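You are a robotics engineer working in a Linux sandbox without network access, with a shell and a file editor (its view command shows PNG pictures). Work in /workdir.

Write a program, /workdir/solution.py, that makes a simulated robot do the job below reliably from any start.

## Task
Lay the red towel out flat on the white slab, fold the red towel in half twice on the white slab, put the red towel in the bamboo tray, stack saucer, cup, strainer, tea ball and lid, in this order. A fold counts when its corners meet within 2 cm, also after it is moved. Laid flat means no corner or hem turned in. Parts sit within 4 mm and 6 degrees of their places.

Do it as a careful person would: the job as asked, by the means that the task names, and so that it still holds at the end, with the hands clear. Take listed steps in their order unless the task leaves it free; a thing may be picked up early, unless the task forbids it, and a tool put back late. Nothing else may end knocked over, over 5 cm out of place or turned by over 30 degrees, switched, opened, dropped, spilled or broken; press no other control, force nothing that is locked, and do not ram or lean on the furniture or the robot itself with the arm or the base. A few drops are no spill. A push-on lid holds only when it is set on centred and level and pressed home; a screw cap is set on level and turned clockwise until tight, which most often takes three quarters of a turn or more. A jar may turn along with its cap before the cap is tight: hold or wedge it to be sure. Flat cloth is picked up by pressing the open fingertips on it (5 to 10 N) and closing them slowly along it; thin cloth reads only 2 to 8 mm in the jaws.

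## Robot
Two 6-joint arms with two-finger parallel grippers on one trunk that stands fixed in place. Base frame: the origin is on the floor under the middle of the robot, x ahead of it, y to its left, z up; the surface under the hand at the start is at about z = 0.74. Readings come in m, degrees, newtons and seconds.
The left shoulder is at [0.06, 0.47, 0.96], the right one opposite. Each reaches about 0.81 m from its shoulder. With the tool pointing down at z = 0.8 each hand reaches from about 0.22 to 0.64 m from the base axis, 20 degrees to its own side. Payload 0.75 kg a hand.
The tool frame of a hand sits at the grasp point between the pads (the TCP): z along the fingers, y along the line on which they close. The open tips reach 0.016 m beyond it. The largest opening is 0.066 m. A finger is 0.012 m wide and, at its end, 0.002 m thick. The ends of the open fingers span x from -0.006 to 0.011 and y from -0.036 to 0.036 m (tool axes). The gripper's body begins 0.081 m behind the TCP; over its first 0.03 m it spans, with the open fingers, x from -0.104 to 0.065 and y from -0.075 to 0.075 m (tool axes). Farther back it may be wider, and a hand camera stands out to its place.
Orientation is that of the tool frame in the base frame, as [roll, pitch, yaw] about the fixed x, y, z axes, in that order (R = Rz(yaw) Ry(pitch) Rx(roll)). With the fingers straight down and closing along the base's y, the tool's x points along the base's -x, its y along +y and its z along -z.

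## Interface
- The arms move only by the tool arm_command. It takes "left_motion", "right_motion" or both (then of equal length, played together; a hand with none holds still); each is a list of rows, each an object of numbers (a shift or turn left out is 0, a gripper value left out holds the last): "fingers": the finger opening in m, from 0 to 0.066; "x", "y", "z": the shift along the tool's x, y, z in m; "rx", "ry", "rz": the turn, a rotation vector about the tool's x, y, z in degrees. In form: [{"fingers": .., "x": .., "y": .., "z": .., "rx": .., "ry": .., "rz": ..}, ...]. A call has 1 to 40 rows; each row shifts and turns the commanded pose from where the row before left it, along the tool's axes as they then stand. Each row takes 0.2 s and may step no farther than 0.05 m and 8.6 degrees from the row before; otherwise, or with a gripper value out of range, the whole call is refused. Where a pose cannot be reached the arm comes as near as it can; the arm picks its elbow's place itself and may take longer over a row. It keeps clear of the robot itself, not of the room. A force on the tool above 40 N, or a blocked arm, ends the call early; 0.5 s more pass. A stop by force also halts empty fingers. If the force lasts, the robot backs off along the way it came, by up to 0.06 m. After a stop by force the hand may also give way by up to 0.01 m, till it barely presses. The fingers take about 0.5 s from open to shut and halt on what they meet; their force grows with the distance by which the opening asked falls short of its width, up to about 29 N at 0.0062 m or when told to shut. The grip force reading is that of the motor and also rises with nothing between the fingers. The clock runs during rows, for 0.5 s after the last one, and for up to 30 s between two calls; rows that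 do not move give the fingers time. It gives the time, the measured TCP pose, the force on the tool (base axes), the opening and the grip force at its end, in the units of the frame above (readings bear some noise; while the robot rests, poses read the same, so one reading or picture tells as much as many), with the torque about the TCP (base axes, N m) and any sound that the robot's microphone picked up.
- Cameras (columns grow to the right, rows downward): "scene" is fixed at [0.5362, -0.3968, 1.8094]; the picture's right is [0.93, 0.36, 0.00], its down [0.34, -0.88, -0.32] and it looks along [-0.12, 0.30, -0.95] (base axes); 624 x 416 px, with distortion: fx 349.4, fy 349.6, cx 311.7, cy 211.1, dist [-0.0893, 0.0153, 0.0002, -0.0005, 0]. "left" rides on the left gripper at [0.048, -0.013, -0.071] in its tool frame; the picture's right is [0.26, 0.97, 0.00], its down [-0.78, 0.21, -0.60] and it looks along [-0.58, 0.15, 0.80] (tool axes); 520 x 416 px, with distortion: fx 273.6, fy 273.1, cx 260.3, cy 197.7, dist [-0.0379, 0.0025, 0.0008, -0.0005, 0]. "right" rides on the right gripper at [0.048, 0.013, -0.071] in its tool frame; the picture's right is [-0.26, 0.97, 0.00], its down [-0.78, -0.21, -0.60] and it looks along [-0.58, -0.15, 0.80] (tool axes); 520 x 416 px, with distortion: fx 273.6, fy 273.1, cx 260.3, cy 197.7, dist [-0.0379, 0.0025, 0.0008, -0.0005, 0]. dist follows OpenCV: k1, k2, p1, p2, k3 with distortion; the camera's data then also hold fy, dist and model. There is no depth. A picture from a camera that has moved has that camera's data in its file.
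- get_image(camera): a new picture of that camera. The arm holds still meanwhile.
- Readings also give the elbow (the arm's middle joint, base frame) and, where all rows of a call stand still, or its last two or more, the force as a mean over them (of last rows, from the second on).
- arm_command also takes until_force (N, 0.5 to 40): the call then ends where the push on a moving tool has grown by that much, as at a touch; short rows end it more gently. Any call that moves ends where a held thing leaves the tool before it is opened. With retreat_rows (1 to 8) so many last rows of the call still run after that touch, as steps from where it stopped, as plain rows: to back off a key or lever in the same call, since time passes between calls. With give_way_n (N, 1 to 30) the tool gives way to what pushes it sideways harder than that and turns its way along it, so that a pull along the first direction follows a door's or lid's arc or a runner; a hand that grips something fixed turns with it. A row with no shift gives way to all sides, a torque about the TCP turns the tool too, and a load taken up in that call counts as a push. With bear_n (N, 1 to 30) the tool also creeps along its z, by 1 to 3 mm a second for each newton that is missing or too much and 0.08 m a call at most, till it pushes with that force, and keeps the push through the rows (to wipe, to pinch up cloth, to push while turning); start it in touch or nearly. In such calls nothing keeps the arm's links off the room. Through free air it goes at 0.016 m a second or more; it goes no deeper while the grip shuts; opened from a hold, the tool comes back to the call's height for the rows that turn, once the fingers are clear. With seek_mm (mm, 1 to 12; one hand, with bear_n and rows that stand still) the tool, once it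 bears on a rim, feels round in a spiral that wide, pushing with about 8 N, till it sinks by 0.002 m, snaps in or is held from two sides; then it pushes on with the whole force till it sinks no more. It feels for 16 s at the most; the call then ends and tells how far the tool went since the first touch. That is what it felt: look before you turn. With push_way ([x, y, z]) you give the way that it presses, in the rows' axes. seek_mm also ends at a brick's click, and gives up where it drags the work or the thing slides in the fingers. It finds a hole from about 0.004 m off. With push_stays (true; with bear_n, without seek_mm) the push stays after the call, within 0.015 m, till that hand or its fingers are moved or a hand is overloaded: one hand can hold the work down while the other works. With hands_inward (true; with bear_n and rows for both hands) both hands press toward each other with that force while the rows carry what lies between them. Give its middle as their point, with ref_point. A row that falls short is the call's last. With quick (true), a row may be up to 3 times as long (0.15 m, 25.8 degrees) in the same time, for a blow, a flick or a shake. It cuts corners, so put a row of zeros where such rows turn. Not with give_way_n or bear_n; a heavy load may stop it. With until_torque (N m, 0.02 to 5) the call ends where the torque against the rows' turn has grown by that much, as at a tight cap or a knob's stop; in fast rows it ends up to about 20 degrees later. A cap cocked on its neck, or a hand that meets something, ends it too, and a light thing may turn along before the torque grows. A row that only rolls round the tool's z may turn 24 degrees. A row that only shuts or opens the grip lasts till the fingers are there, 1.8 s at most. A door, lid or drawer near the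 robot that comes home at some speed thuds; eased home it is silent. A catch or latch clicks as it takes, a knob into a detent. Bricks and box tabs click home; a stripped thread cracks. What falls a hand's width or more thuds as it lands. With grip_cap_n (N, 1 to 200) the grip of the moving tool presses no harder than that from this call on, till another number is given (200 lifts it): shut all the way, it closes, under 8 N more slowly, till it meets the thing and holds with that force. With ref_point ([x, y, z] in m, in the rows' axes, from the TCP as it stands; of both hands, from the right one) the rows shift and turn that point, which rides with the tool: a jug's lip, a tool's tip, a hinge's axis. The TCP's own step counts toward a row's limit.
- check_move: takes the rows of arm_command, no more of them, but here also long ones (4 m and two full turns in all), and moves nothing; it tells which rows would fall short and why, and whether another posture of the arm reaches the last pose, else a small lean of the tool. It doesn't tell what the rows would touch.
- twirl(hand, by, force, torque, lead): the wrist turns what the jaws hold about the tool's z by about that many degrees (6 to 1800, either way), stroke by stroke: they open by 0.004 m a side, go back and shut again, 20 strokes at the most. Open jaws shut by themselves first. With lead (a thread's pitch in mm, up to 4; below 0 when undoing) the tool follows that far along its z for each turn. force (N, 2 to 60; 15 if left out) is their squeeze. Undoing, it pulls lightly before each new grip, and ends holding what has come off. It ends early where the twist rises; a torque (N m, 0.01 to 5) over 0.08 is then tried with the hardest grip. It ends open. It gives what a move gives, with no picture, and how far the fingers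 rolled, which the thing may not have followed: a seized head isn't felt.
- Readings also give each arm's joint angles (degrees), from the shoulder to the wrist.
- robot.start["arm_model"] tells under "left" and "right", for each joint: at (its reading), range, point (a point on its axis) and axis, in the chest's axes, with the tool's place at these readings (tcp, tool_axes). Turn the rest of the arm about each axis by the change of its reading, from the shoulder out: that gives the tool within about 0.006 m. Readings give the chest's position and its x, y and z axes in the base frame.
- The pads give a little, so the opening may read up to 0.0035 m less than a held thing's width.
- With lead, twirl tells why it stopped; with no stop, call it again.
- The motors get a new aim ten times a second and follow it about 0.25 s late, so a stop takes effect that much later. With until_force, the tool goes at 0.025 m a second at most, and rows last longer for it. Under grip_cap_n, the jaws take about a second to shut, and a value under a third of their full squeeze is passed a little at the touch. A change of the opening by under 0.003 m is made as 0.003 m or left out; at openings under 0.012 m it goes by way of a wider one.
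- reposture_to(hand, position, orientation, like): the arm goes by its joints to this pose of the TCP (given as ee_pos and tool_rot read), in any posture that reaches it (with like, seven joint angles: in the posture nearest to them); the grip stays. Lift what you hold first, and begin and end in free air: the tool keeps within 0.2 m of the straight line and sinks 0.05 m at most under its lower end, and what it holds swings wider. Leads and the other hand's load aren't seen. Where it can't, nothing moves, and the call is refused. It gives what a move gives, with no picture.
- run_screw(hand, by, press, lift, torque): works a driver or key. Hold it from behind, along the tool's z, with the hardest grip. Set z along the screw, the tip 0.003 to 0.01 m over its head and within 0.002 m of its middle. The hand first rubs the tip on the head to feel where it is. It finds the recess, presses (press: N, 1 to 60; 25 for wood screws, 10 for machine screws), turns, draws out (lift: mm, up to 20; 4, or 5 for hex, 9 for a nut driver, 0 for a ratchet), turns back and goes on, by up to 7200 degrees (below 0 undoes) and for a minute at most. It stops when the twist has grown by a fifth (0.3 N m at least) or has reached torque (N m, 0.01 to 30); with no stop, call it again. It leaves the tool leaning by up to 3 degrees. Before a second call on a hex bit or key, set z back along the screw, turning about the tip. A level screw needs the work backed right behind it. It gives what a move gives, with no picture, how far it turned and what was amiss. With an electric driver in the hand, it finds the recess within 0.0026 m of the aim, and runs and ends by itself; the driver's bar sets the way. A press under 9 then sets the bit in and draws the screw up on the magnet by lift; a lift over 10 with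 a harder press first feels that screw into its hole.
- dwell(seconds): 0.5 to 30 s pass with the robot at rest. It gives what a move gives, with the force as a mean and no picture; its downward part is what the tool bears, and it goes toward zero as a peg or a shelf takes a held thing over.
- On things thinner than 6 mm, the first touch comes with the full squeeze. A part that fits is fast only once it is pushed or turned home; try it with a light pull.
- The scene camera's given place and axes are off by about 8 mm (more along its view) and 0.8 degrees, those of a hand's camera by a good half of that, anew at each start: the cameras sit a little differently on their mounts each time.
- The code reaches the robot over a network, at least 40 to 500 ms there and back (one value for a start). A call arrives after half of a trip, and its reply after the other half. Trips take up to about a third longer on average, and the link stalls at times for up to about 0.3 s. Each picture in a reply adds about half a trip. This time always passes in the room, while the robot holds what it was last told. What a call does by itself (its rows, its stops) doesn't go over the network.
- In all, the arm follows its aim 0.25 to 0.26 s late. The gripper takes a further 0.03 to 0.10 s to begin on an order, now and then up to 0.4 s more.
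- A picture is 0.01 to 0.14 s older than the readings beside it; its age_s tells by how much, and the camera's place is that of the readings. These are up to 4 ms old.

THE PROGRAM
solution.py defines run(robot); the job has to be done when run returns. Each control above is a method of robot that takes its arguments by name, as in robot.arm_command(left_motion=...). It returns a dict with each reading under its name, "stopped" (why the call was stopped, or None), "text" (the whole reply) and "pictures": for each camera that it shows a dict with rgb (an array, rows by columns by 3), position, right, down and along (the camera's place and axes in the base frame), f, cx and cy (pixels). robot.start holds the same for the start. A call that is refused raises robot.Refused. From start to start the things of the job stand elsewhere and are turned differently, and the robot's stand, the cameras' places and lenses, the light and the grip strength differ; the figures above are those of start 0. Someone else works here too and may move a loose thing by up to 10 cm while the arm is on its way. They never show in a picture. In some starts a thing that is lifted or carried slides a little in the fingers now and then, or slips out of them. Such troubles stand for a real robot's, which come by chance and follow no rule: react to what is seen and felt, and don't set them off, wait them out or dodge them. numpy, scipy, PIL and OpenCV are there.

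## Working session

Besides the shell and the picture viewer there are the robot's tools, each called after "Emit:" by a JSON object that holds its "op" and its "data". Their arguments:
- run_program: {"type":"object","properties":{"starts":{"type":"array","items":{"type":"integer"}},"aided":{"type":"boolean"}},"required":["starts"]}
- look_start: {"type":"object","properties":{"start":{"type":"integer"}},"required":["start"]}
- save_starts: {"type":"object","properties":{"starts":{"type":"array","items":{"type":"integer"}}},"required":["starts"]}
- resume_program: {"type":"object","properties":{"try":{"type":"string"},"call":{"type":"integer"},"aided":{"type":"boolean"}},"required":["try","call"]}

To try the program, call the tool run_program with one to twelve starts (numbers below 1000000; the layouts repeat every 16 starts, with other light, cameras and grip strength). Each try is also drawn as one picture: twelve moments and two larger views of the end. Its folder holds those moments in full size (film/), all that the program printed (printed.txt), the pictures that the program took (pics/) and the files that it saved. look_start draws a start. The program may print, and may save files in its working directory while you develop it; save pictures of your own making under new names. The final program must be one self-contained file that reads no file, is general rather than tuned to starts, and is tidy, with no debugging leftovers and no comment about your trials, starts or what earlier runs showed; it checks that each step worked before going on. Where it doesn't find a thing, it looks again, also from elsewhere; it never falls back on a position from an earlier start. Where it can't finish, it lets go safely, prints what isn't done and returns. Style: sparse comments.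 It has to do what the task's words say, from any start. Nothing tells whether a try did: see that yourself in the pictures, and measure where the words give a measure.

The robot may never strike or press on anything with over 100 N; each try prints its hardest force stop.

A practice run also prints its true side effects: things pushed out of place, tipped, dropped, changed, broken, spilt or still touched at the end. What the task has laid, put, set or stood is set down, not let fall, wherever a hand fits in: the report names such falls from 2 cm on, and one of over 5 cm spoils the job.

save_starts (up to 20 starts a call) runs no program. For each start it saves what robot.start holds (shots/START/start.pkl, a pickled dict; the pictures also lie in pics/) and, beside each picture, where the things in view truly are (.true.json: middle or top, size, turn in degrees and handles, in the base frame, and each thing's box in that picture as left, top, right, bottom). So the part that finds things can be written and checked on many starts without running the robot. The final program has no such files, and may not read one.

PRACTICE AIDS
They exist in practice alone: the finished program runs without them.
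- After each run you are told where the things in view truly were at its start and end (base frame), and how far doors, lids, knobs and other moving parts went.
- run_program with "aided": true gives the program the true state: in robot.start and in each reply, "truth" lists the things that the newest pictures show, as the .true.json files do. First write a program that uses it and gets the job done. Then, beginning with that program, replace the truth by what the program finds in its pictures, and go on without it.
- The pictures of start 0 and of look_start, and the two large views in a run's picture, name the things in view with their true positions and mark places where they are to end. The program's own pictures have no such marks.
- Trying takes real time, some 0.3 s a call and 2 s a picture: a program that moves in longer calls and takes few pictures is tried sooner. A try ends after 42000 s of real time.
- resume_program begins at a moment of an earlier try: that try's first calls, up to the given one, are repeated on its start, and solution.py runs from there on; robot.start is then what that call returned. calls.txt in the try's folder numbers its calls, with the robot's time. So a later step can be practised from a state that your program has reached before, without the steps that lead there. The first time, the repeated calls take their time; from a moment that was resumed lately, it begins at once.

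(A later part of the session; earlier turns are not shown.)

Emit:
{"op": "run_program", "data": {"starts": [0,1,2,3,4,5,6,7,8,10,11,12], "aided": true}}

```text
start 0: the program ran to its end; ended at 930 s after 470 calls; force stops 0; side effects: towel tray was pushed out of place; picture: runs/121_start0/film.png
truly, at the start (base frame, m): red towel middle [0.526, 0.111, 0.76], its own corners [[0.582, 0.207, 0.742], [0.473, 0.121, 0.741], [0.503, -0.007, 0.741], [0.597, 0.148, 0.744]], 25% lying open; white slab top [0.448, -0.02, 0.74], turned -90.0 degrees; towel tray top [0.464, -0.36, 0.746], turned -104.0 degrees; green saucer middle [0.318, 0.258, 0.757], turned -25.0 degrees; green tea cup middle [0.421, 0.372, 0.783], turned -90.0 degrees; tea strainer middle [0.634, 0.316, 0.761], turned 72.0 degrees; pressed tea ball middle [0.535, 0.277, 0.762], turned -91.0 degrees; green cup lid middle [0.309, 0.372, 0.766], turned 86.0 degrees; tea board middle [0.423, 0.325, 0.747], turned -90.0 degrees
truly, at the end (base frame, m): red towel middle [0.408, -0.037, 0.741], its own corners [[0.289, 0.153, 0.752], [0.271, -0.234, 0.751], [0.538, -0.217, 0.746], [0.538, 0.138, 0.741]], 92% lying open; white slab top [0.448, -0.02, 0.74], turned -90.0 degrees; towel tray top [0.426, -0.447, 0.746], turned -90.0 degrees; green saucer middle [0.318, 0.258, 0.757], turned -25.0 degrees; green tea cup middle [0.421, 0.372, 0.783], turned -90.0 degrees; tea strainer middle [0.634, 0.316, 0.761], turned 72.0 degrees; pressed tea ball middle [0.535, 0.277, 0.762], turned -91.0 degrees; green cup lid middle [0.309, 0.372, 0.766], turned 86.0 degrees; bamboo tray middle [0.426, -0.447, 0.751], turned -90.0 degrees; tea board middle [0.423, 0.325, 0.747],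 turned -90.0 degrees

start 1: the program ran to its end; ended at 898 s after 460 calls; force stops 0; side effects: towel tray was pushed out of place; picture: runs/121_start1/film.png
truly, at the start (base frame, m): red towel middle [0.51, 0.071, 0.762], its own corners [[0.546, 0.179, 0.742], [0.462, 0.063, 0.741], [0.536, -0.044, 0.741], [0.604, 0.169, 0.741]], 24% lying open; white slab top [0.448, -0.02, 0.74], turned -90.0 degrees; towel tray top [0.408, -0.339, 0.746], turned -89.0 degrees; green saucer middle [0.306, 0.364, 0.757], turned -4.0 degrees; green tea cup middle [0.402, 0.37, 0.783], turned -92.0 degrees; tea strainer middle [0.427, 0.254, 0.771], turned -108.0 degrees; pressed tea ball middle [0.512, 0.271, 0.762], turned -94.0 degrees; green cup lid middle [0.548, 0.386, 0.766], turned 112.0 degrees; tea board middle [0.402, 0.323, 0.747], turned -92.0 degrees; bamboo tray middle [0.408, -0.339, 0.751], turned -89.0 degrees
truly, at the end (base frame, m): red towel middle [0.414, -0.06, 0.742], its own corners [[0.545, -0.25, 0.746], [0.553, 0.13, 0.741], [0.288, 0.136, 0.744], [0.275, -0.253, 0.741]], 97% lying open; white slab top [0.448, -0.02, 0.74], turned -90.0 degrees; towel tray top [0.426, -0.453, 0.746], turned -90.0 degrees; green saucer middle [0.306, 0.364, 0.757], turned -4.0 degrees; green tea cup middle [0.402, 0.37, 0.783], turned -92.0 degrees; tea strainer middle [0.427, 0.254, 0.771], turned -108.0 degrees; pressed tea ball middle [0.512, 0.271, 0.762], turned -94.0 degrees; green cup lid middle [0.548, 0.386, 0.766], turned 112.0 degrees; bamboo tray middle [0.426, -0.453, 0.751], turned -90.0 degrees; tea board middle [0.402, 0.323, 0.747], turned -92.0 degrees

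start 2: the program crashed; ended at 383 s after 226 calls; force stops 0; side effects: towel tray was pushed out of place; picture: runs/121_start2/film.png
truly, at the start (base frame, m): red towel middle [0.595, 0.174, 0.762], its own corners [[0.614, 0.284, 0.742], [0.545, 0.157, 0.741], [0.584, 0.044, 0.741], [0.68, 0.236, 0.741]], 23% lying open; white slab top [0.448, 0.03, 0.74], turned -90.0 degrees; towel tray top [0.466, -0.365, 0.746], turned -78.0 degrees; green saucer middle [0.314, 0.348, 0.757], turned -168.0 degrees; green tea cup middle [0.676, 0.348, 0.773], turned 108.0 degrees; tea strainer middle [0.435, 0.305, 0.771], turned 163.0 degrees; pressed tea ball middle [0.535, 0.327, 0.762], turned -91.0 degrees; green cup lid middle [0.483, 0.446, 0.766], turned 3.0 degrees; tea board middle [0.423, 0.375, 0.747], turned -90.0 degrees; bamboo tray middle [0.466, -0.365, 0.751], turned -78.0 degrees
truly, at the end (base frame, m): red towel middle [0.421, -0.445, 0.752], its own corners [[0.315, -0.389, 0.749], [0.322, -0.389, 0.75], [0.313, -0.423, 0.766], [0.335, -0.414, 0.762]], 28% lying open; white slab top [0.448, 0.03, 0.74], turned -90.0 degrees; towel tray top [0.432, -0.448, 0.746], turned -90.0 degrees; green saucer middle [0.314, 0.348, 0.757], turned -168.0 degrees; green tea cup middle [0.676, 0.348, 0.773], turned 108.0 degrees; tea strainer middle [0.435, 0.305, 0.771], turned 163.0 degrees; pressed tea ball middle [0.535, 0.327, 0.762], turned -91.0 degrees; green cup lid middle [0.483, 0.446, 0.766], turned 3.0 degrees; bamboo tray middle [0.432, -0.448, 0.751], turned -90.0 degrees; tea board middle [0.423, 0.375, 0.747], turned -90.0 degrees
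Traceback (most recent call last):
  File "solution.py", line 763, in run
    try: job(rig)
         ~~~^^^^^
  File "solution.py", line 1580, in job
    stow(rig, second_fold(rig, first_fold(rig, sheet)))
    ~~~~^^^^^^^^^^^^^^^^^^^^^^^^^^^^^^^^^^^^^^^^^^^^^^^
  File "solution.py", line 1567, in stow
    pile(rig, 'stowed', yaw + 90, False); inspect(rig, sheet, 'intray')
                                          ~~~~~~~^^^^^^^^^^^^^^^^^^^^^^
  File "solution.py", line 839, in inspect
    rig.go({h: (inn(p) - (0.1 if t < 20 else 0.06) * ps[h][:, 2] + (0.02 if t < 20 else 0) * ps[h][:, 0], ps[h], OPEN) for h, p in spots.items()}, rest=1)
    ~~~~~~^^^^^^^^^^^^^^^^^^^^^^^^^^^^^^^^^^^^^^^^^^^^^^^^^^^^^^^^^^^^^^^^^^^^^^^^^^^^^^^^^^^^^^^^^^^^^^^^^^^^^^^^^^^^^^^^^^^^^^^^^^^^^^^^^^^^^^^^^^^^^^^^
  File "solution.py", line 250, in go
    return self.send({h: t + [t[-1]] * rest for h, t in tracks.items()}, **options)
           ~~~~~~~~~^^^^^^^^^^^^^^^^^^^^^^^^^^^^^^^^^^^^^^^^^^^^^^^^^^^^^^^^^^^^^^^
  File "solution.py", line 719, in send
    ok = _send(self, tracks, **o)
  File "solution.py", line 220, in send
    self.last = self.robot.arm_command(**{h.name + '_motion': r[k:k + 40] for h, r in rows.items()}, **options)
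                ~~~~~~~~~~~~~~~~~~~~~~^^^^^^^^^^^^^^^^^^^^^^^^^^^^^^^^^^^^^^^^^^^^^^^^^^^^^^^^^^^^^^^^^^^^^^^^^
Refused: row 4 steps farther than a row can; nothing moved

start 3: the program crashed; ended at 1033 s after 525 calls; force stops 0; side effects: none; picture: runs/121_start3/film.png
truly, at the start (base frame, m): red towel middle [0.507, 0.099, 0.762], its own corners [[0.529, 0.206, 0.741], [0.463, 0.086, 0.741], [0.537, -0.018, 0.741], [0.594, 0.161, 0.741]], 22% lying open; white slab top [0.448, -0.02, 0.74], turned -90.0 degrees; towel tray top [0.44, -0.411, 0.746], turned -95.0 degrees; green saucer middle [0.344, 0.3, 0.757], turned -163.0 degrees; green tea cup middle [0.472, 0.354, 0.783], turned -87.0 degrees; tea strainer middle [0.499, 0.272, 0.771], turned 15.0 degrees; pressed tea ball middle [0.59, 0.265, 0.762], turned -89.0 degrees; green cup lid middle [0.71, 0.282, 0.756], turned -15.0 degrees; tea board middle [0.476, 0.307, 0.747], turned -87.0 degrees
truly, at the end (base frame, m): red towel middle [0.416, -0.446, 0.75], its own corners [[0.32, -0.376, 0.748], [0.315, -0.384, 0.75], [0.307, -0.435, 0.761], [0.302, -0.437, 0.75]], 29% lying open; white slab top [0.448, -0.02, 0.74], turned -90.0 degrees; towel tray top [0.424, -0.453, 0.746], turned -90.0 degrees; green saucer middle [0.344, 0.3, 0.757], turned -163.0 degrees; green tea cup middle [0.472, 0.354, 0.783], turned -87.0 degrees; tea strainer middle [0.499, 0.272, 0.771], turned 15.0 degrees; pressed tea ball middle [0.59, 0.265, 0.762], turned -89.0 degrees; green cup lid middle [0.71, 0.282, 0.756], turned -15.0 degrees; bamboo tray middle [0.424, -0.453, 0.751], turned -90.0 degrees; tea board middle [0.476, 0.307, 0.747], turned -87.0 degrees
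Traceback (most recent call last):
  File "solution.py", line 763, in run
    try: job(rig)
         ~~~^^^^^
  File "solution.py", line 1580, in job
    stow(rig, second_fold(rig, first_fold(rig, sheet)))
    ~~~~^^^^^^^^^^^^^^^^^^^^^^^^^^^^^^^^^^^^^^^^^^^^^^^
  File "solution.py", line 1567, in stow
    pile(rig, 'stowed', yaw + 90, False); inspect(rig, sheet, 'intray')
                                          ~~~~~~~^^^^^^^^^^^^^^^^^^^^^^
  File "solution.py", line 839, in inspect
    rig.go({h: (inn(p) - (0.1 if t < 20 else 0.06) * ps[h][:, 2] + (0.02 if t < 20 else 0) * ps[h][:, 0], ps[h], OPEN) for h, p in spots.items()}, rest=1)
    ~~~~~~^^^^^^^^^^^^^^^^^^^^^^^^^^^^^^^^^^^^^^^^^^^^^^^^^^^^^^^^^^^^^^^^^^^^^^^^^^^^^^^^^^^^^^^^^^^^^^^^^^^^^^^^^^^^^^^^^^^^^^^^^^^^^^^^^^^^^^^^^^^^^^^^
  File "solution.py", line 250, in go
    return self.send({h: t + [t[-1]] * rest for h, t in tracks.items()}, **options)
           ~~~~~~~~~^^^^^^^^^^^^^^^^^^^^^^^^^^^^^^^^^^^^^^^^^^^^^^^^^^^^^^^^^^^^^^^
  File "solution.py", line 719, in send
    ok = _send(self, tracks, **o)
  File "solution.py", line 220, in send
    self.last = self.robot.arm_command(**{h.name + '_motion': r[k:k + 40] for h, r in rows.items()}, **options)
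                ~~~~~~~~~~~~~~~~~~~~~~^^^^^^^^^^^^^^^^^^^^^^^^^^^^^^^^^^^^^^^^^^^^^^^^^^^^^^^^^^^^^^^^^^^^^^^^^
Refused: row 4 steps farther than a row can; nothing moved

start 4: the program ran to its end; ended at 741 s after 334 calls; force stops 0; side effects: towel tray was pushed out of place; picture: runs/121_start4/film.png
truly, at the start (base frame, m): red towel middle [0.569, 0.129, 0.764], its own corners [[0.626, 0.22, 0.741], [0.52, 0.125, 0.741], [0.514, 0.022, 0.741], [0.688, 0.154, 0.741]], 22% lying open; white slab top [0.448, 0.03, 0.74], turned -90.0 degrees; towel tray top [0.437, -0.258, 0.746], turned -76.0 degrees; green saucer middle [0.302, 0.361, 0.757], turned 94.0 degrees; green tea cup middle [0.408, 0.405, 0.783], turned -88.0 degrees; tea strainer middle [0.439, 0.311, 0.771], turned -88.0 degrees; pressed tea ball middle [0.526, 0.315, 0.762], turned -89.0 degrees; green cup lid middle [0.678, 0.369, 0.756], turned -109.0 degrees; tea board middle [0.412, 0.358, 0.747], turned -88.0 degrees; bamboo tray middle [0.437, -0.258, 0.751], turned -76.0 degrees
truly, at the end (base frame, m): red towel middle [0.317, -0.021, 0.75], its own corners [[0.408, 0.158, 0.744], [0.34, -0.132, 0.749], [0.354, -0.197, 0.755], [0.326, 0.036, 0.741]], 32% lying open; white slab top [0.448, 0.03, 0.74], turned -90.0 degrees; towel tray top [0.428, -0.447, 0.746], turned -90.0 degrees; green saucer middle [0.302, 0.361, 0.757], turned 94.0 degrees; green tea cup middle [0.408, 0.405, 0.783], turned -88.0 degrees; tea strainer middle [0.439, 0.311, 0.771], turned -88.0 degrees; pressed tea ball middle [0.526, 0.315, 0.762], turned -89.0 degrees; green cup lid middle [0.678, 0.369, 0.756], turned -109.0 degrees; bamboo tray middle [0.428, -0.447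, 0.751], turned -90.0 degrees; tea board middle [0.412, 0.358, 0.747], turned -88.0 degrees

start 5: the program ran to its end; ended at 826 s after 346 calls; force stops 0; side effects: towel tray was pushed out of place; picture: runs/121_start5/film.png
truly, at the start (base frame, m): red towel middle [0.585, 0.047, 0.761], its own corners [[0.565, 0.155, 0.741], [0.541, 0.019, 0.742], [0.63, -0.052, 0.741], [0.652, 0.103, 0.741]], 20% lying open; white slab top [0.498, -0.02, 0.74], turned -90.0 degrees; towel tray top [0.433, -0.326, 0.746], turned -94.0 degrees; green saucer middle [0.365, 0.244, 0.757], turned 48.0 degrees; green tea cup middle [0.52, 0.365, 0.783], turned -104.0 degrees; tea strainer middle [0.504, 0.241, 0.771], turned 36.0 degrees; pressed tea ball middle [0.596, 0.276, 0.762], turned -91.0 degrees; green cup lid middle [0.645, 0.346, 0.763], turned -104.0 degrees; tea board middle [0.484, 0.323, 0.747], turned -90.0 degrees; bamboo tray middle [0.433, -0.326, 0.751], turned -94.0 degrees
truly, at the end (base frame, m): red towel middle [0.437, -0.047, 0.744], its own corners [[0.551, 0.165, 0.747], [0.513, -0.217, 0.748], [0.316, -0.25, 0.741], [0.374, 0.115, 0.742]], 79% lying open; white slab top [0.498, -0.02, 0.74], turned -90.0 degrees; towel tray top [0.477, -0.452, 0.746], turned -89.0 degrees; green saucer middle [0.365, 0.244, 0.757], turned 48.0 degrees; green tea cup middle [0.52, 0.365, 0.783], turned -104.0 degrees; tea strainer middle [0.504, 0.241, 0.771], turned 36.0 degrees; pressed tea ball middle [0.596, 0.276, 0.762], turned -91.0 degrees; green cup lid middle [0.645, 0.346, 0.763], turned -104.0 degrees; bamboo tray middle [0.477, -0.452, 0.751], turned -89.0 degrees; tea board middle [0.484, 0.323, 0.747], turned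 -90.0 degrees

start 6: the program crashed; ended at 1075 s after 500 calls; force stops 0; side effects: none; picture: runs/121_start6/film.png
truly, at the start (base frame, m): red towel middle [0.565, 0.076, 0.762], its own corners [[0.61, 0.183, 0.741], [0.508, 0.082, 0.742], [0.561, -0.024, 0.741], [0.677, 0.101, 0.749]], 19% lying open; white slab top [0.498, -0.02, 0.74], turned -90.0 degrees; towel tray top [0.459, -0.415, 0.746], turned -82.0 degrees; green saucer middle [0.325, 0.243, 0.757], turned 113.0 degrees; green tea cup middle [0.451, 0.369, 0.783], turned -90.0 degrees; tea strainer middle [0.469, 0.25, 0.771], turned -160.0 degrees; pressed tea ball middle [0.565, 0.274, 0.762], turned -92.0 degrees; green cup lid middle [0.586, 0.392, 0.766], turned -164.0 degrees; tea board middle [0.453, 0.322, 0.747], turned -90.0 degrees
truly, at the end (base frame, m): red towel middle [0.467, -0.444, 0.753], its own corners [[0.367, -0.372, 0.76], [0.355, -0.388, 0.755], [0.366, -0.423, 0.753], [0.373, -0.428, 0.749]], 29% lying open; white slab top [0.498, -0.02, 0.74], turned -90.0 degrees; towel tray top [0.478, -0.45, 0.746], turned -89.0 degrees; green saucer middle [0.325, 0.243, 0.757], turned 113.0 degrees; green tea cup middle [0.451, 0.369, 0.783], turned -90.0 degrees; tea strainer middle [0.469, 0.25, 0.771], turned -160.0 degrees; pressed tea ball middle [0.565, 0.274, 0.762], turned -92.0 degrees; green cup lid middle [0.586, 0.392, 0.766], turned -164.0 degrees; bamboo tray middle [0.478, -0.45, 0.751], turned -89.0 degrees; tea board middle [0.453, 0.322, 0.747], turned -90.0 degrees
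Traceback (most recent call last):
  File "solution.py", line 763, in run
    try: job(rig)
         ~~~^^^^^
  File "solution.py", line 1580, in job
    stow(rig, second_fold(rig, first_fold(rig, sheet)))
    ~~~~^^^^^^^^^^^^^^^^^^^^^^^^^^^^^^^^^^^^^^^^^^^^^^^
  File "solution.py", line 1567, in stow
    pile(rig, 'stowed', yaw + 90, False); inspect(rig, sheet, 'intray')
                                          ~~~~~~~^^^^^^^^^^^^^^^^^^^^^^
  File "solution.py", line 839, in inspect
    rig.go({h: (inn(p) - (0.1 if t < 20 else 0.06) * ps[h][:, 2] + (0.02 if t < 20 else 0) * ps[h][:, 0], ps[h], OPEN) for h, p in spots.items()}, rest=1)
    ~~~~~~^^^^^^^^^^^^^^^^^^^^^^^^^^^^^^^^^^^^^^^^^^^^^^^^^^^^^^^^^^^^^^^^^^^^^^^^^^^^^^^^^^^^^^^^^^^^^^^^^^^^^^^^^^^^^^^^^^^^^^^^^^^^^^^^^^^^^^^^^^^^^^^^
  File "solution.py", line 250, in go
    return self.send({h: t + [t[-1]] * rest for h, t in tracks.items()}, **options)
           ~~~~~~~~~^^^^^^^^^^^^^^^^^^^^^^^^^^^^^^^^^^^^^^^^^^^^^^^^^^^^^^^^^^^^^^^
  File "solution.py", line 719, in send
    ok = _send(self, tracks, **o)
  File "solution.py", line 220, in send
    self.last = self.robot.arm_command(**{h.name + '_motion': r[k:k + 40] for h, r in rows.items()}, **options)
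                ~~~~~~~~~~~~~~~~~~~~~~^^^^^^^^^^^^^^^^^^^^^^^^^^^^^^^^^^^^^^^^^^^^^^^^^^^^^^^^^^^^^^^^^^^^^^^^^
Refused: row 5 steps farther than a row can; nothing moved

start 7: the program ran to its end; ended at 659 s after 313 calls; force stops 0; side effects: towel tray was pushed out of place; picture: runs/121_start7/film.png
truly, at the start (base frame, m): red towel middle [0.567, 0.102, 0.761], its own corners [[0.609, 0.216, 0.742], [0.519, 0.11, 0.741], [0.555, -0.01, 0.741], [0.668, 0.121, 0.741]], 25% lying open; white slab top [0.448, 0.03, 0.74], turned -90.0 degrees; towel tray top [0.386, -0.348, 0.746], turned -88.0 degrees; green saucer middle [0.681, 0.282, 0.747], turned -93.0 degrees; green tea cup middle [0.311, 0.442, 0.783], turned 166.0 degrees; tea strainer middle [0.433, 0.316, 0.771], turned 85.0 degrees; pressed tea ball middle [0.51, 0.318, 0.762], turned -92.0 degrees; green cup lid middle [0.565, 0.407, 0.762], turned -7.0 degrees; tea board middle [0.399, 0.367, 0.747], turned -91.0 degrees; bamboo tray middle [0.386, -0.348, 0.751], turned -88.0 degrees
truly, at the end (base frame, m): red towel middle [0.393, 0.01, 0.745], its own corners [[0.331, -0.178, 0.753], [0.331, 0.195, 0.756], [0.538, 0.192, 0.752], [0.424, -0.14, 0.761]], 71% lying open; white slab top [0.448, 0.03, 0.74], turned -90.0 degrees; towel tray top [0.427, -0.45, 0.746], turned -89.0 degrees; green saucer middle [0.681, 0.282, 0.747], turned -93.0 degrees; green tea cup middle [0.311, 0.442, 0.783], turned 166.0 degrees; tea strainer middle [0.433, 0.316, 0.771], turned 85.0 degrees; pressed tea ball middle [0.51, 0.318, 0.762], turned -92.0 degrees; green cup lid middle [0.565, 0.407, 0.762], turned -7.0 degrees; bamboo tray middle [0.427, -0.45, 0.751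], turned -89.0 degrees; tea board middle [0.399, 0.367, 0.747], turned -91.0 degrees

start 8: the program crashed; ended at 378 s after 195 calls; force stops 0; side effects: towel tray was pushed out of place; tea towel is still touched; picture: runs/121_start8/film.png
truly, at the start (base frame, m): red towel middle [0.578, 0.054, 0.761], its own corners [[0.61, 0.162, 0.741], [0.527, 0.043, 0.741], [0.551, -0.066, 0.741], [0.642, 0.112, 0.741]], 19% lying open; white slab top [0.498, -0.07, 0.74], turned -90.0 degrees; towel tray top [0.457, -0.425, 0.746], turned -86.0 degrees; green saucer middle [0.426, 0.22, 0.757], turned -86.0 degrees; green tea cup middle [0.51, 0.302, 0.783], turned -86.0 degrees; tea strainer middle [0.544, 0.209, 0.771], turned -86.0 degrees; pressed tea ball middle [0.631, 0.216, 0.762], turned -87.0 degrees; green cup lid middle [0.612, 0.305, 0.766], turned -86.0 degrees; tea board middle [0.515, 0.255, 0.747], turned -86.0 degrees
truly, at the end (base frame, m): red towel middle [0.464, -0.027, 0.747], its own corners [[0.326, -0.111, 0.744], [0.323, -0.106, 0.743], [0.556, -0.127, 0.782], [0.554, -0.116, 0.786]], 46% lying open; white slab top [0.498, -0.07, 0.74], turned -90.0 degrees; towel tray top [0.48, -0.493, 0.746], turned -89.0 degrees; green saucer middle [0.426, 0.22, 0.757], turned -86.0 degrees; green tea cup middle [0.51, 0.302, 0.783], turned -86.0 degrees; tea strainer middle [0.544, 0.209, 0.771], turned -86.0 degrees; pressed tea ball middle [0.631, 0.216, 0.762], turned -87.0 degrees; green cup lid middle [0.612, 0.305, 0.766], turned -86.0 degrees; tea board middle [0.515, 0.255, 0.747], turned -86.0 degrees; bamboo tray middle [0.48, -0.493, 0.751], turned -89.0 degrees
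Traceback (most recent call last):
  File "solution.py", line 763, in run
    try: job(rig)
         ~~~^^^^^
  File "solution.py", line 1580, in job
    stow(rig, second_fold(rig, first_fold(rig, sheet)))
              ~~~~~~~~~~~^^^^^^^^^^^^^^^^^^^^^^^^^^^^^
  File "solution.py", line 1511, in second_fold
    edge.lead([(-0.195, 0.064, -20), (-0.15, 0.087, -30), (-0.1, 0.08, roll), (-0.066, 0.053, roll), (-0.052, 0.029, roll)], 0.012)
    ~~~~~~~~~^^^^^^^^^^^^^^^^^^^^^^^^^^^^^^^^^^^^^^^^^^^^^^^^^^^^^^^^^^^^^^^^^^^^^^^^^^^^^^^^^^^^^^^^^^^^^^^^^^^^^^^^^^^^^^^^^^^^^^
  File "solution.py", line 1418, in lead
    draw(self.rig, [self.poses(*point) for point in path], step=step, rest=1)
    ~~~~^^^^^^^^^^^^^^^^^^^^^^^^^^^^^^^^^^^^^^^^^^^^^^^^^^^^^^^^^^^^^^^^^^^^^
  File "solution.py", line 874, in draw
    played = rig.go({h: [poses[h] for poses in path] for h in path[0]}, **options)
  File "solution.py", line 250, in go
    return self.send({h: t + [t[-1]] * rest for h, t in tracks.items()}, **options)
           ~~~~~~~~~^^^^^^^^^^^^^^^^^^^^^^^^^^^^^^^^^^^^^^^^^^^^^^^^^^^^^^^^^^^^^^^
  File "solution.py", line 719, in send
    ok = _send(self, tracks, **o)
  File "solution.py", line 220, in send
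    self.last = self.robot.arm_command(**{h.name + '_motion': r[k:k + 40] for h, r in rows.items()}, **options)
                ~~~~~~~~~~~~~~~~~~~~~~^^^^^^^^^^^^^^^^^^^^^^^^^^^^^^^^^^^^^^^^^^^^^^^^^^^^^^^^^^^^^^^^^^^^^^^^^
Refused: row 17 steps farther than a row can; nothing moved

start 10: the program crashed; ended at 494 s after 261 calls; force stops 0; side effects: towel tray was pushed out of place; picture: runs/121_start10/film.png
truly, at the start (base frame, m): red towel middle [0.554, 0.105, 0.76], its own corners [[0.548, 0.225, 0.74], [0.489, 0.09, 0.741], [0.607, 0.009, 0.741], [0.583, 0.228, 0.741]], 27% lying open; white slab top [0.448, -0.02, 0.74], turned -90.0 degrees; towel tray top [0.421, -0.305, 0.746], turned -81.0 degrees; green saucer middle [0.315, 0.262, 0.758], turned -87.0 degrees; green tea cup middle [0.4, 0.342, 0.783], turned -87.0 degrees; tea strainer middle [0.49, 0.325, 0.772], turned -34.0 degrees; pressed tea ball middle [0.52, 0.254, 0.763], turned -97.0 degrees; green cup lid middle [0.747, 0.298, 0.756], turned -51.0 degrees; tea board middle [0.405, 0.295, 0.748], turned -87.0 degrees; bamboo tray middle [0.421, -0.305, 0.751], turned -81.0 degrees
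truly, at the end (base frame, m): red towel middle [0.431, -0.446, 0.75], its own corners [[0.339, -0.415, 0.754], [0.332, -0.407, 0.757], [0.329, -0.375, 0.759], [0.331, -0.384, 0.747]], 29% lying open; white slab top [0.448, -0.02, 0.74], turned -90.0 degrees; towel tray top [0.434, -0.446, 0.746], turned -90.0 degrees; green saucer middle [0.302, 0.256, 0.757], turned -94.0 degrees; green tea cup middle [0.396, 0.326, 0.783], turned -93.0 degrees; tea strainer middle [0.484, 0.3, 0.771], turned -40.0 degrees; pressed tea ball middle [0.506, 0.225, 0.763], turned -110.0 degrees; green cup lid middle [0.747, 0.298, 0.756], turned -51.0 degrees; bamboo tray middle [0.434, -0.446, 0.751], turned -90.0 degrees; tea board middle [0.396, 0.279, 0.747], turned -93.0 degrees
Traceback (most recent call last):
  File "solution.py", line 763, in run
    try: job(rig)
         ~~~^^^^^
  File "solution.py", line 1580, in job
    stow(rig, second_fold(rig, first_fold(rig, sheet)))
    ~~~~^^^^^^^^^^^^^^^^^^^^^^^^^^^^^^^^^^^^^^^^^^^^^^^
  File "solution.py", line 1567, in stow
    pile(rig, 'stowed', yaw + 90, False); inspect(rig, sheet, 'intray')
                                          ~~~~~~~^^^^^^^^^^^^^^^^^^^^^^
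  File "solution.py", line 839, in inspect
    rig.go({h: (inn(p) - (0.1 if t < 20 else 0.06) * ps[h][:, 2] + (0.02 if t < 20 else 0) * ps[h][:, 0], ps[h], OPEN) for h, p in spots.items()}, rest=1)
    ~~~~~~^^^^^^^^^^^^^^^^^^^^^^^^^^^^^^^^^^^^^^^^^^^^^^^^^^^^^^^^^^^^^^^^^^^^^^^^^^^^^^^^^^^^^^^^^^^^^^^^^^^^^^^^^^^^^^^^^^^^^^^^^^^^^^^^^^^^^^^^^^^^^^^^
  File "solution.py", line 250, in go
    return self.send({h: t + [t[-1]] * rest for h, t in tracks.items()}, **options)
           ~~~~~~~~~^^^^^^^^^^^^^^^^^^^^^^^^^^^^^^^^^^^^^^^^^^^^^^^^^^^^^^^^^^^^^^^
  File "solution.py", line 719, in send
    ok = _send(self, tracks, **o)
  File "solution.py", line 220, in send
    self.last = self.robot.arm_command(**{h.name + '_motion': r[k:k + 40] for h, r in rows.items()}, **options)
                ~~~~~~~~~~~~~~~~~~~~~~^^^^^^^^^^^^^^^^^^^^^^^^^^^^^^^^^^^^^^^^^^^^^^^^^^^^^^^^^^^^^^^^^^^^^^^^^
Refused: row 5 steps farther than a row can; nothing moved

start 11: the program ran to its end; ended at 643 s after 306 calls; force stops 0; side effects: towel tray was pushed out of place; picture: runs/121_start11/film.png
truly, at the start (base frame, m): red towel middle [0.598, 0.093, 0.761], its own corners [[0.636, 0.204, 0.742], [0.543, 0.086, 0.741], [0.574, -0.04, 0.741], [0.655, 0.157, 0.741]], 24% lying open; white slab top [0.498, 0.03, 0.74], turned -90.0 degrees; towel tray top [0.462, -0.335, 0.746], turned -120.0 degrees; green saucer middle [0.381, 0.341, 0.757], turned -93.0 degrees; green tea cup middle [0.542, 0.432, 0.783], turned -154.0 degrees; tea strainer middle [0.497, 0.316, 0.771], turned -93.0 degrees; pressed tea ball middle [0.584, 0.312, 0.762], turned -94.0 degrees; green cup lid middle [0.676, 0.446, 0.756], turned -137.0 degrees; tea board middle [0.474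, 0.365, 0.747], turned -93.0 degrees; bamboo tray middle [0.462, -0.335, 0.751], turned -120.0 degrees
truly, at the end (base frame, m): red towel middle [0.558, -0.135, 0.766], its own corners [[0.557, -0.142, 0.77], [0.515, -0.128, 0.747], [0.604, -0.091, 0.746], [0.631, -0.152, 0.752]], 17% lying open; white slab top [0.498, 0.03, 0.74], turned -90.0 degrees; towel tray top [0.479, -0.445, 0.746], turned -89.0 degrees; green saucer middle [0.381, 0.341, 0.757], turned -93.0 degrees; green tea cup middle [0.542, 0.432, 0.783], turned -154.0 degrees; tea strainer middle [0.497, 0.316, 0.771], turned -93.0 degrees; pressed tea ball middle [0.584, 0.312, 0.762], turned -94.0 degrees; green cup lid middle [0.676, 0.446, 0.756], turned -137.0 degrees; bamboo tray middle [0.479, -0.445, 0.751], turned -89.0 degrees; tea board middle [0.474, 0.365, 0.747], turned -93.0 degrees

start 12: the program ran to its end; ended at 673 s after 292 calls; force stops 0; side effects: towel tray was pushed out of place; picture: runs/121_start12/film.png
truly, at the start (base frame, m): red towel middle [0.618, 0.201, 0.761], its own corners [[0.659, 0.314, 0.742], [0.565, 0.208, 0.742], [0.622, 0.094, 0.741], [0.7, 0.2, 0.741]], 23% lying open; white slab top [0.448, 0.08, 0.74], turned -90.0 degrees; towel tray top [0.447, -0.323, 0.746], turned -94.0 degrees; green saucer middle [0.302, 0.358, 0.757], turned 30.0 degrees; green tea cup middle [0.543, 0.446, 0.783], turned 84.0 degrees; tea strainer middle [0.41, 0.458, 0.771], turned 114.0 degrees; pressed tea ball middle [0.546, 0.358, 0.762], turned -81.0 degrees; green cup lid middle [0.697, 0.316, 0.756], turned -29.0 degrees; tea board middle [0.427, 0.386, 0.747], turned -80.0 degrees; bamboo tray middle [0.447, -0.323,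 0.751], turned -94.0 degrees
truly, at the end (base frame, m): red towel middle [0.531, 0.147, 0.768], its own corners [[0.537, 0.111, 0.741], [0.571, 0.092, 0.78], [0.528, 0.227, 0.741], [0.562, 0.113, 0.764]], 14% lying open; white slab top [0.448, 0.08, 0.74], turned -90.0 degrees; towel tray top [0.424, -0.452, 0.746], turned -90.0 degrees; green saucer middle [0.302, 0.358, 0.757], turned 30.0 degrees; green tea cup middle [0.543, 0.446, 0.783], turned 84.0 degrees; tea strainer middle [0.41, 0.458, 0.771], turned 114.0 degrees; pressed tea ball middle [0.546, 0.358, 0.762], turned -81.0 degrees; green cup lid middle [0.697, 0.316, 0.756], turned -29.0 degrees; bamboo tray middle [0.424, -0.452, 0.751], turned -90.0 degrees; tea board middle [0.427, 0.386, 0.747], turned -80.0 degrees
```

```bash
cd /workdir && wc -l src/*.py | tail -80
```

```text
   291 src/base.py
   120 src/calib.py
   118 src/cam.py
   167 src/cloth.py
   145 src/dev.py
    28 src/e1.py
    28 src/e10.py
    29 src/e11.py
    33 src/e12.py
    15 src/e13.py
    29 src/e14.py
    27 src/e15.py
    30 src/e16.py
    32 src/e17.py
    23 src/e18.py
    20 src/e19.py
    53 src/e2.py
    17 src/e20.py
    15 src/e21.py
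    38 src/e22.py
    29 src/e23.py
    23 src/e24.py
    11 src/e25.py
    31 src/e26.py
    21 src/e27.py
    13 src/e28.py
    16 src/e29.py
    17 src/e3.py
    23 src/e30.py
    23 src/e31.py
    16 src/e32.py
    36 src/e33.py
    14 src/e34.py
     4 src/e35.py
    26 src/e36.py
    18 src/e4.py
     7 src/e40.py
    10 src/e41.py
    24 src/e42.py
    17 src/e43.py
    37 src/e44.py
    15 src/e45.py
     7 src/e46.py
    26 src/e47.py
    38 src/e48.py
     7 src/e49.py
    44 src/e5.py
    21 src/e50.py
    28 src/e51.py
    31 src/e52.py
    34 src/e53.py
    15 src/e54.py
    53 src/e6.py
    22 src/e7.py
    35 src/e8.py
     8 src/e9.py
   285 src/flat.py
   229 src/fold.py
   173 src/fold_old.py
   181 src/parts.py
   304 src/tea.py
   311 src/tea_roll.py
   144 src/towel.py
    68 src/tray.py
    73 src/x.py
  3826 total
```

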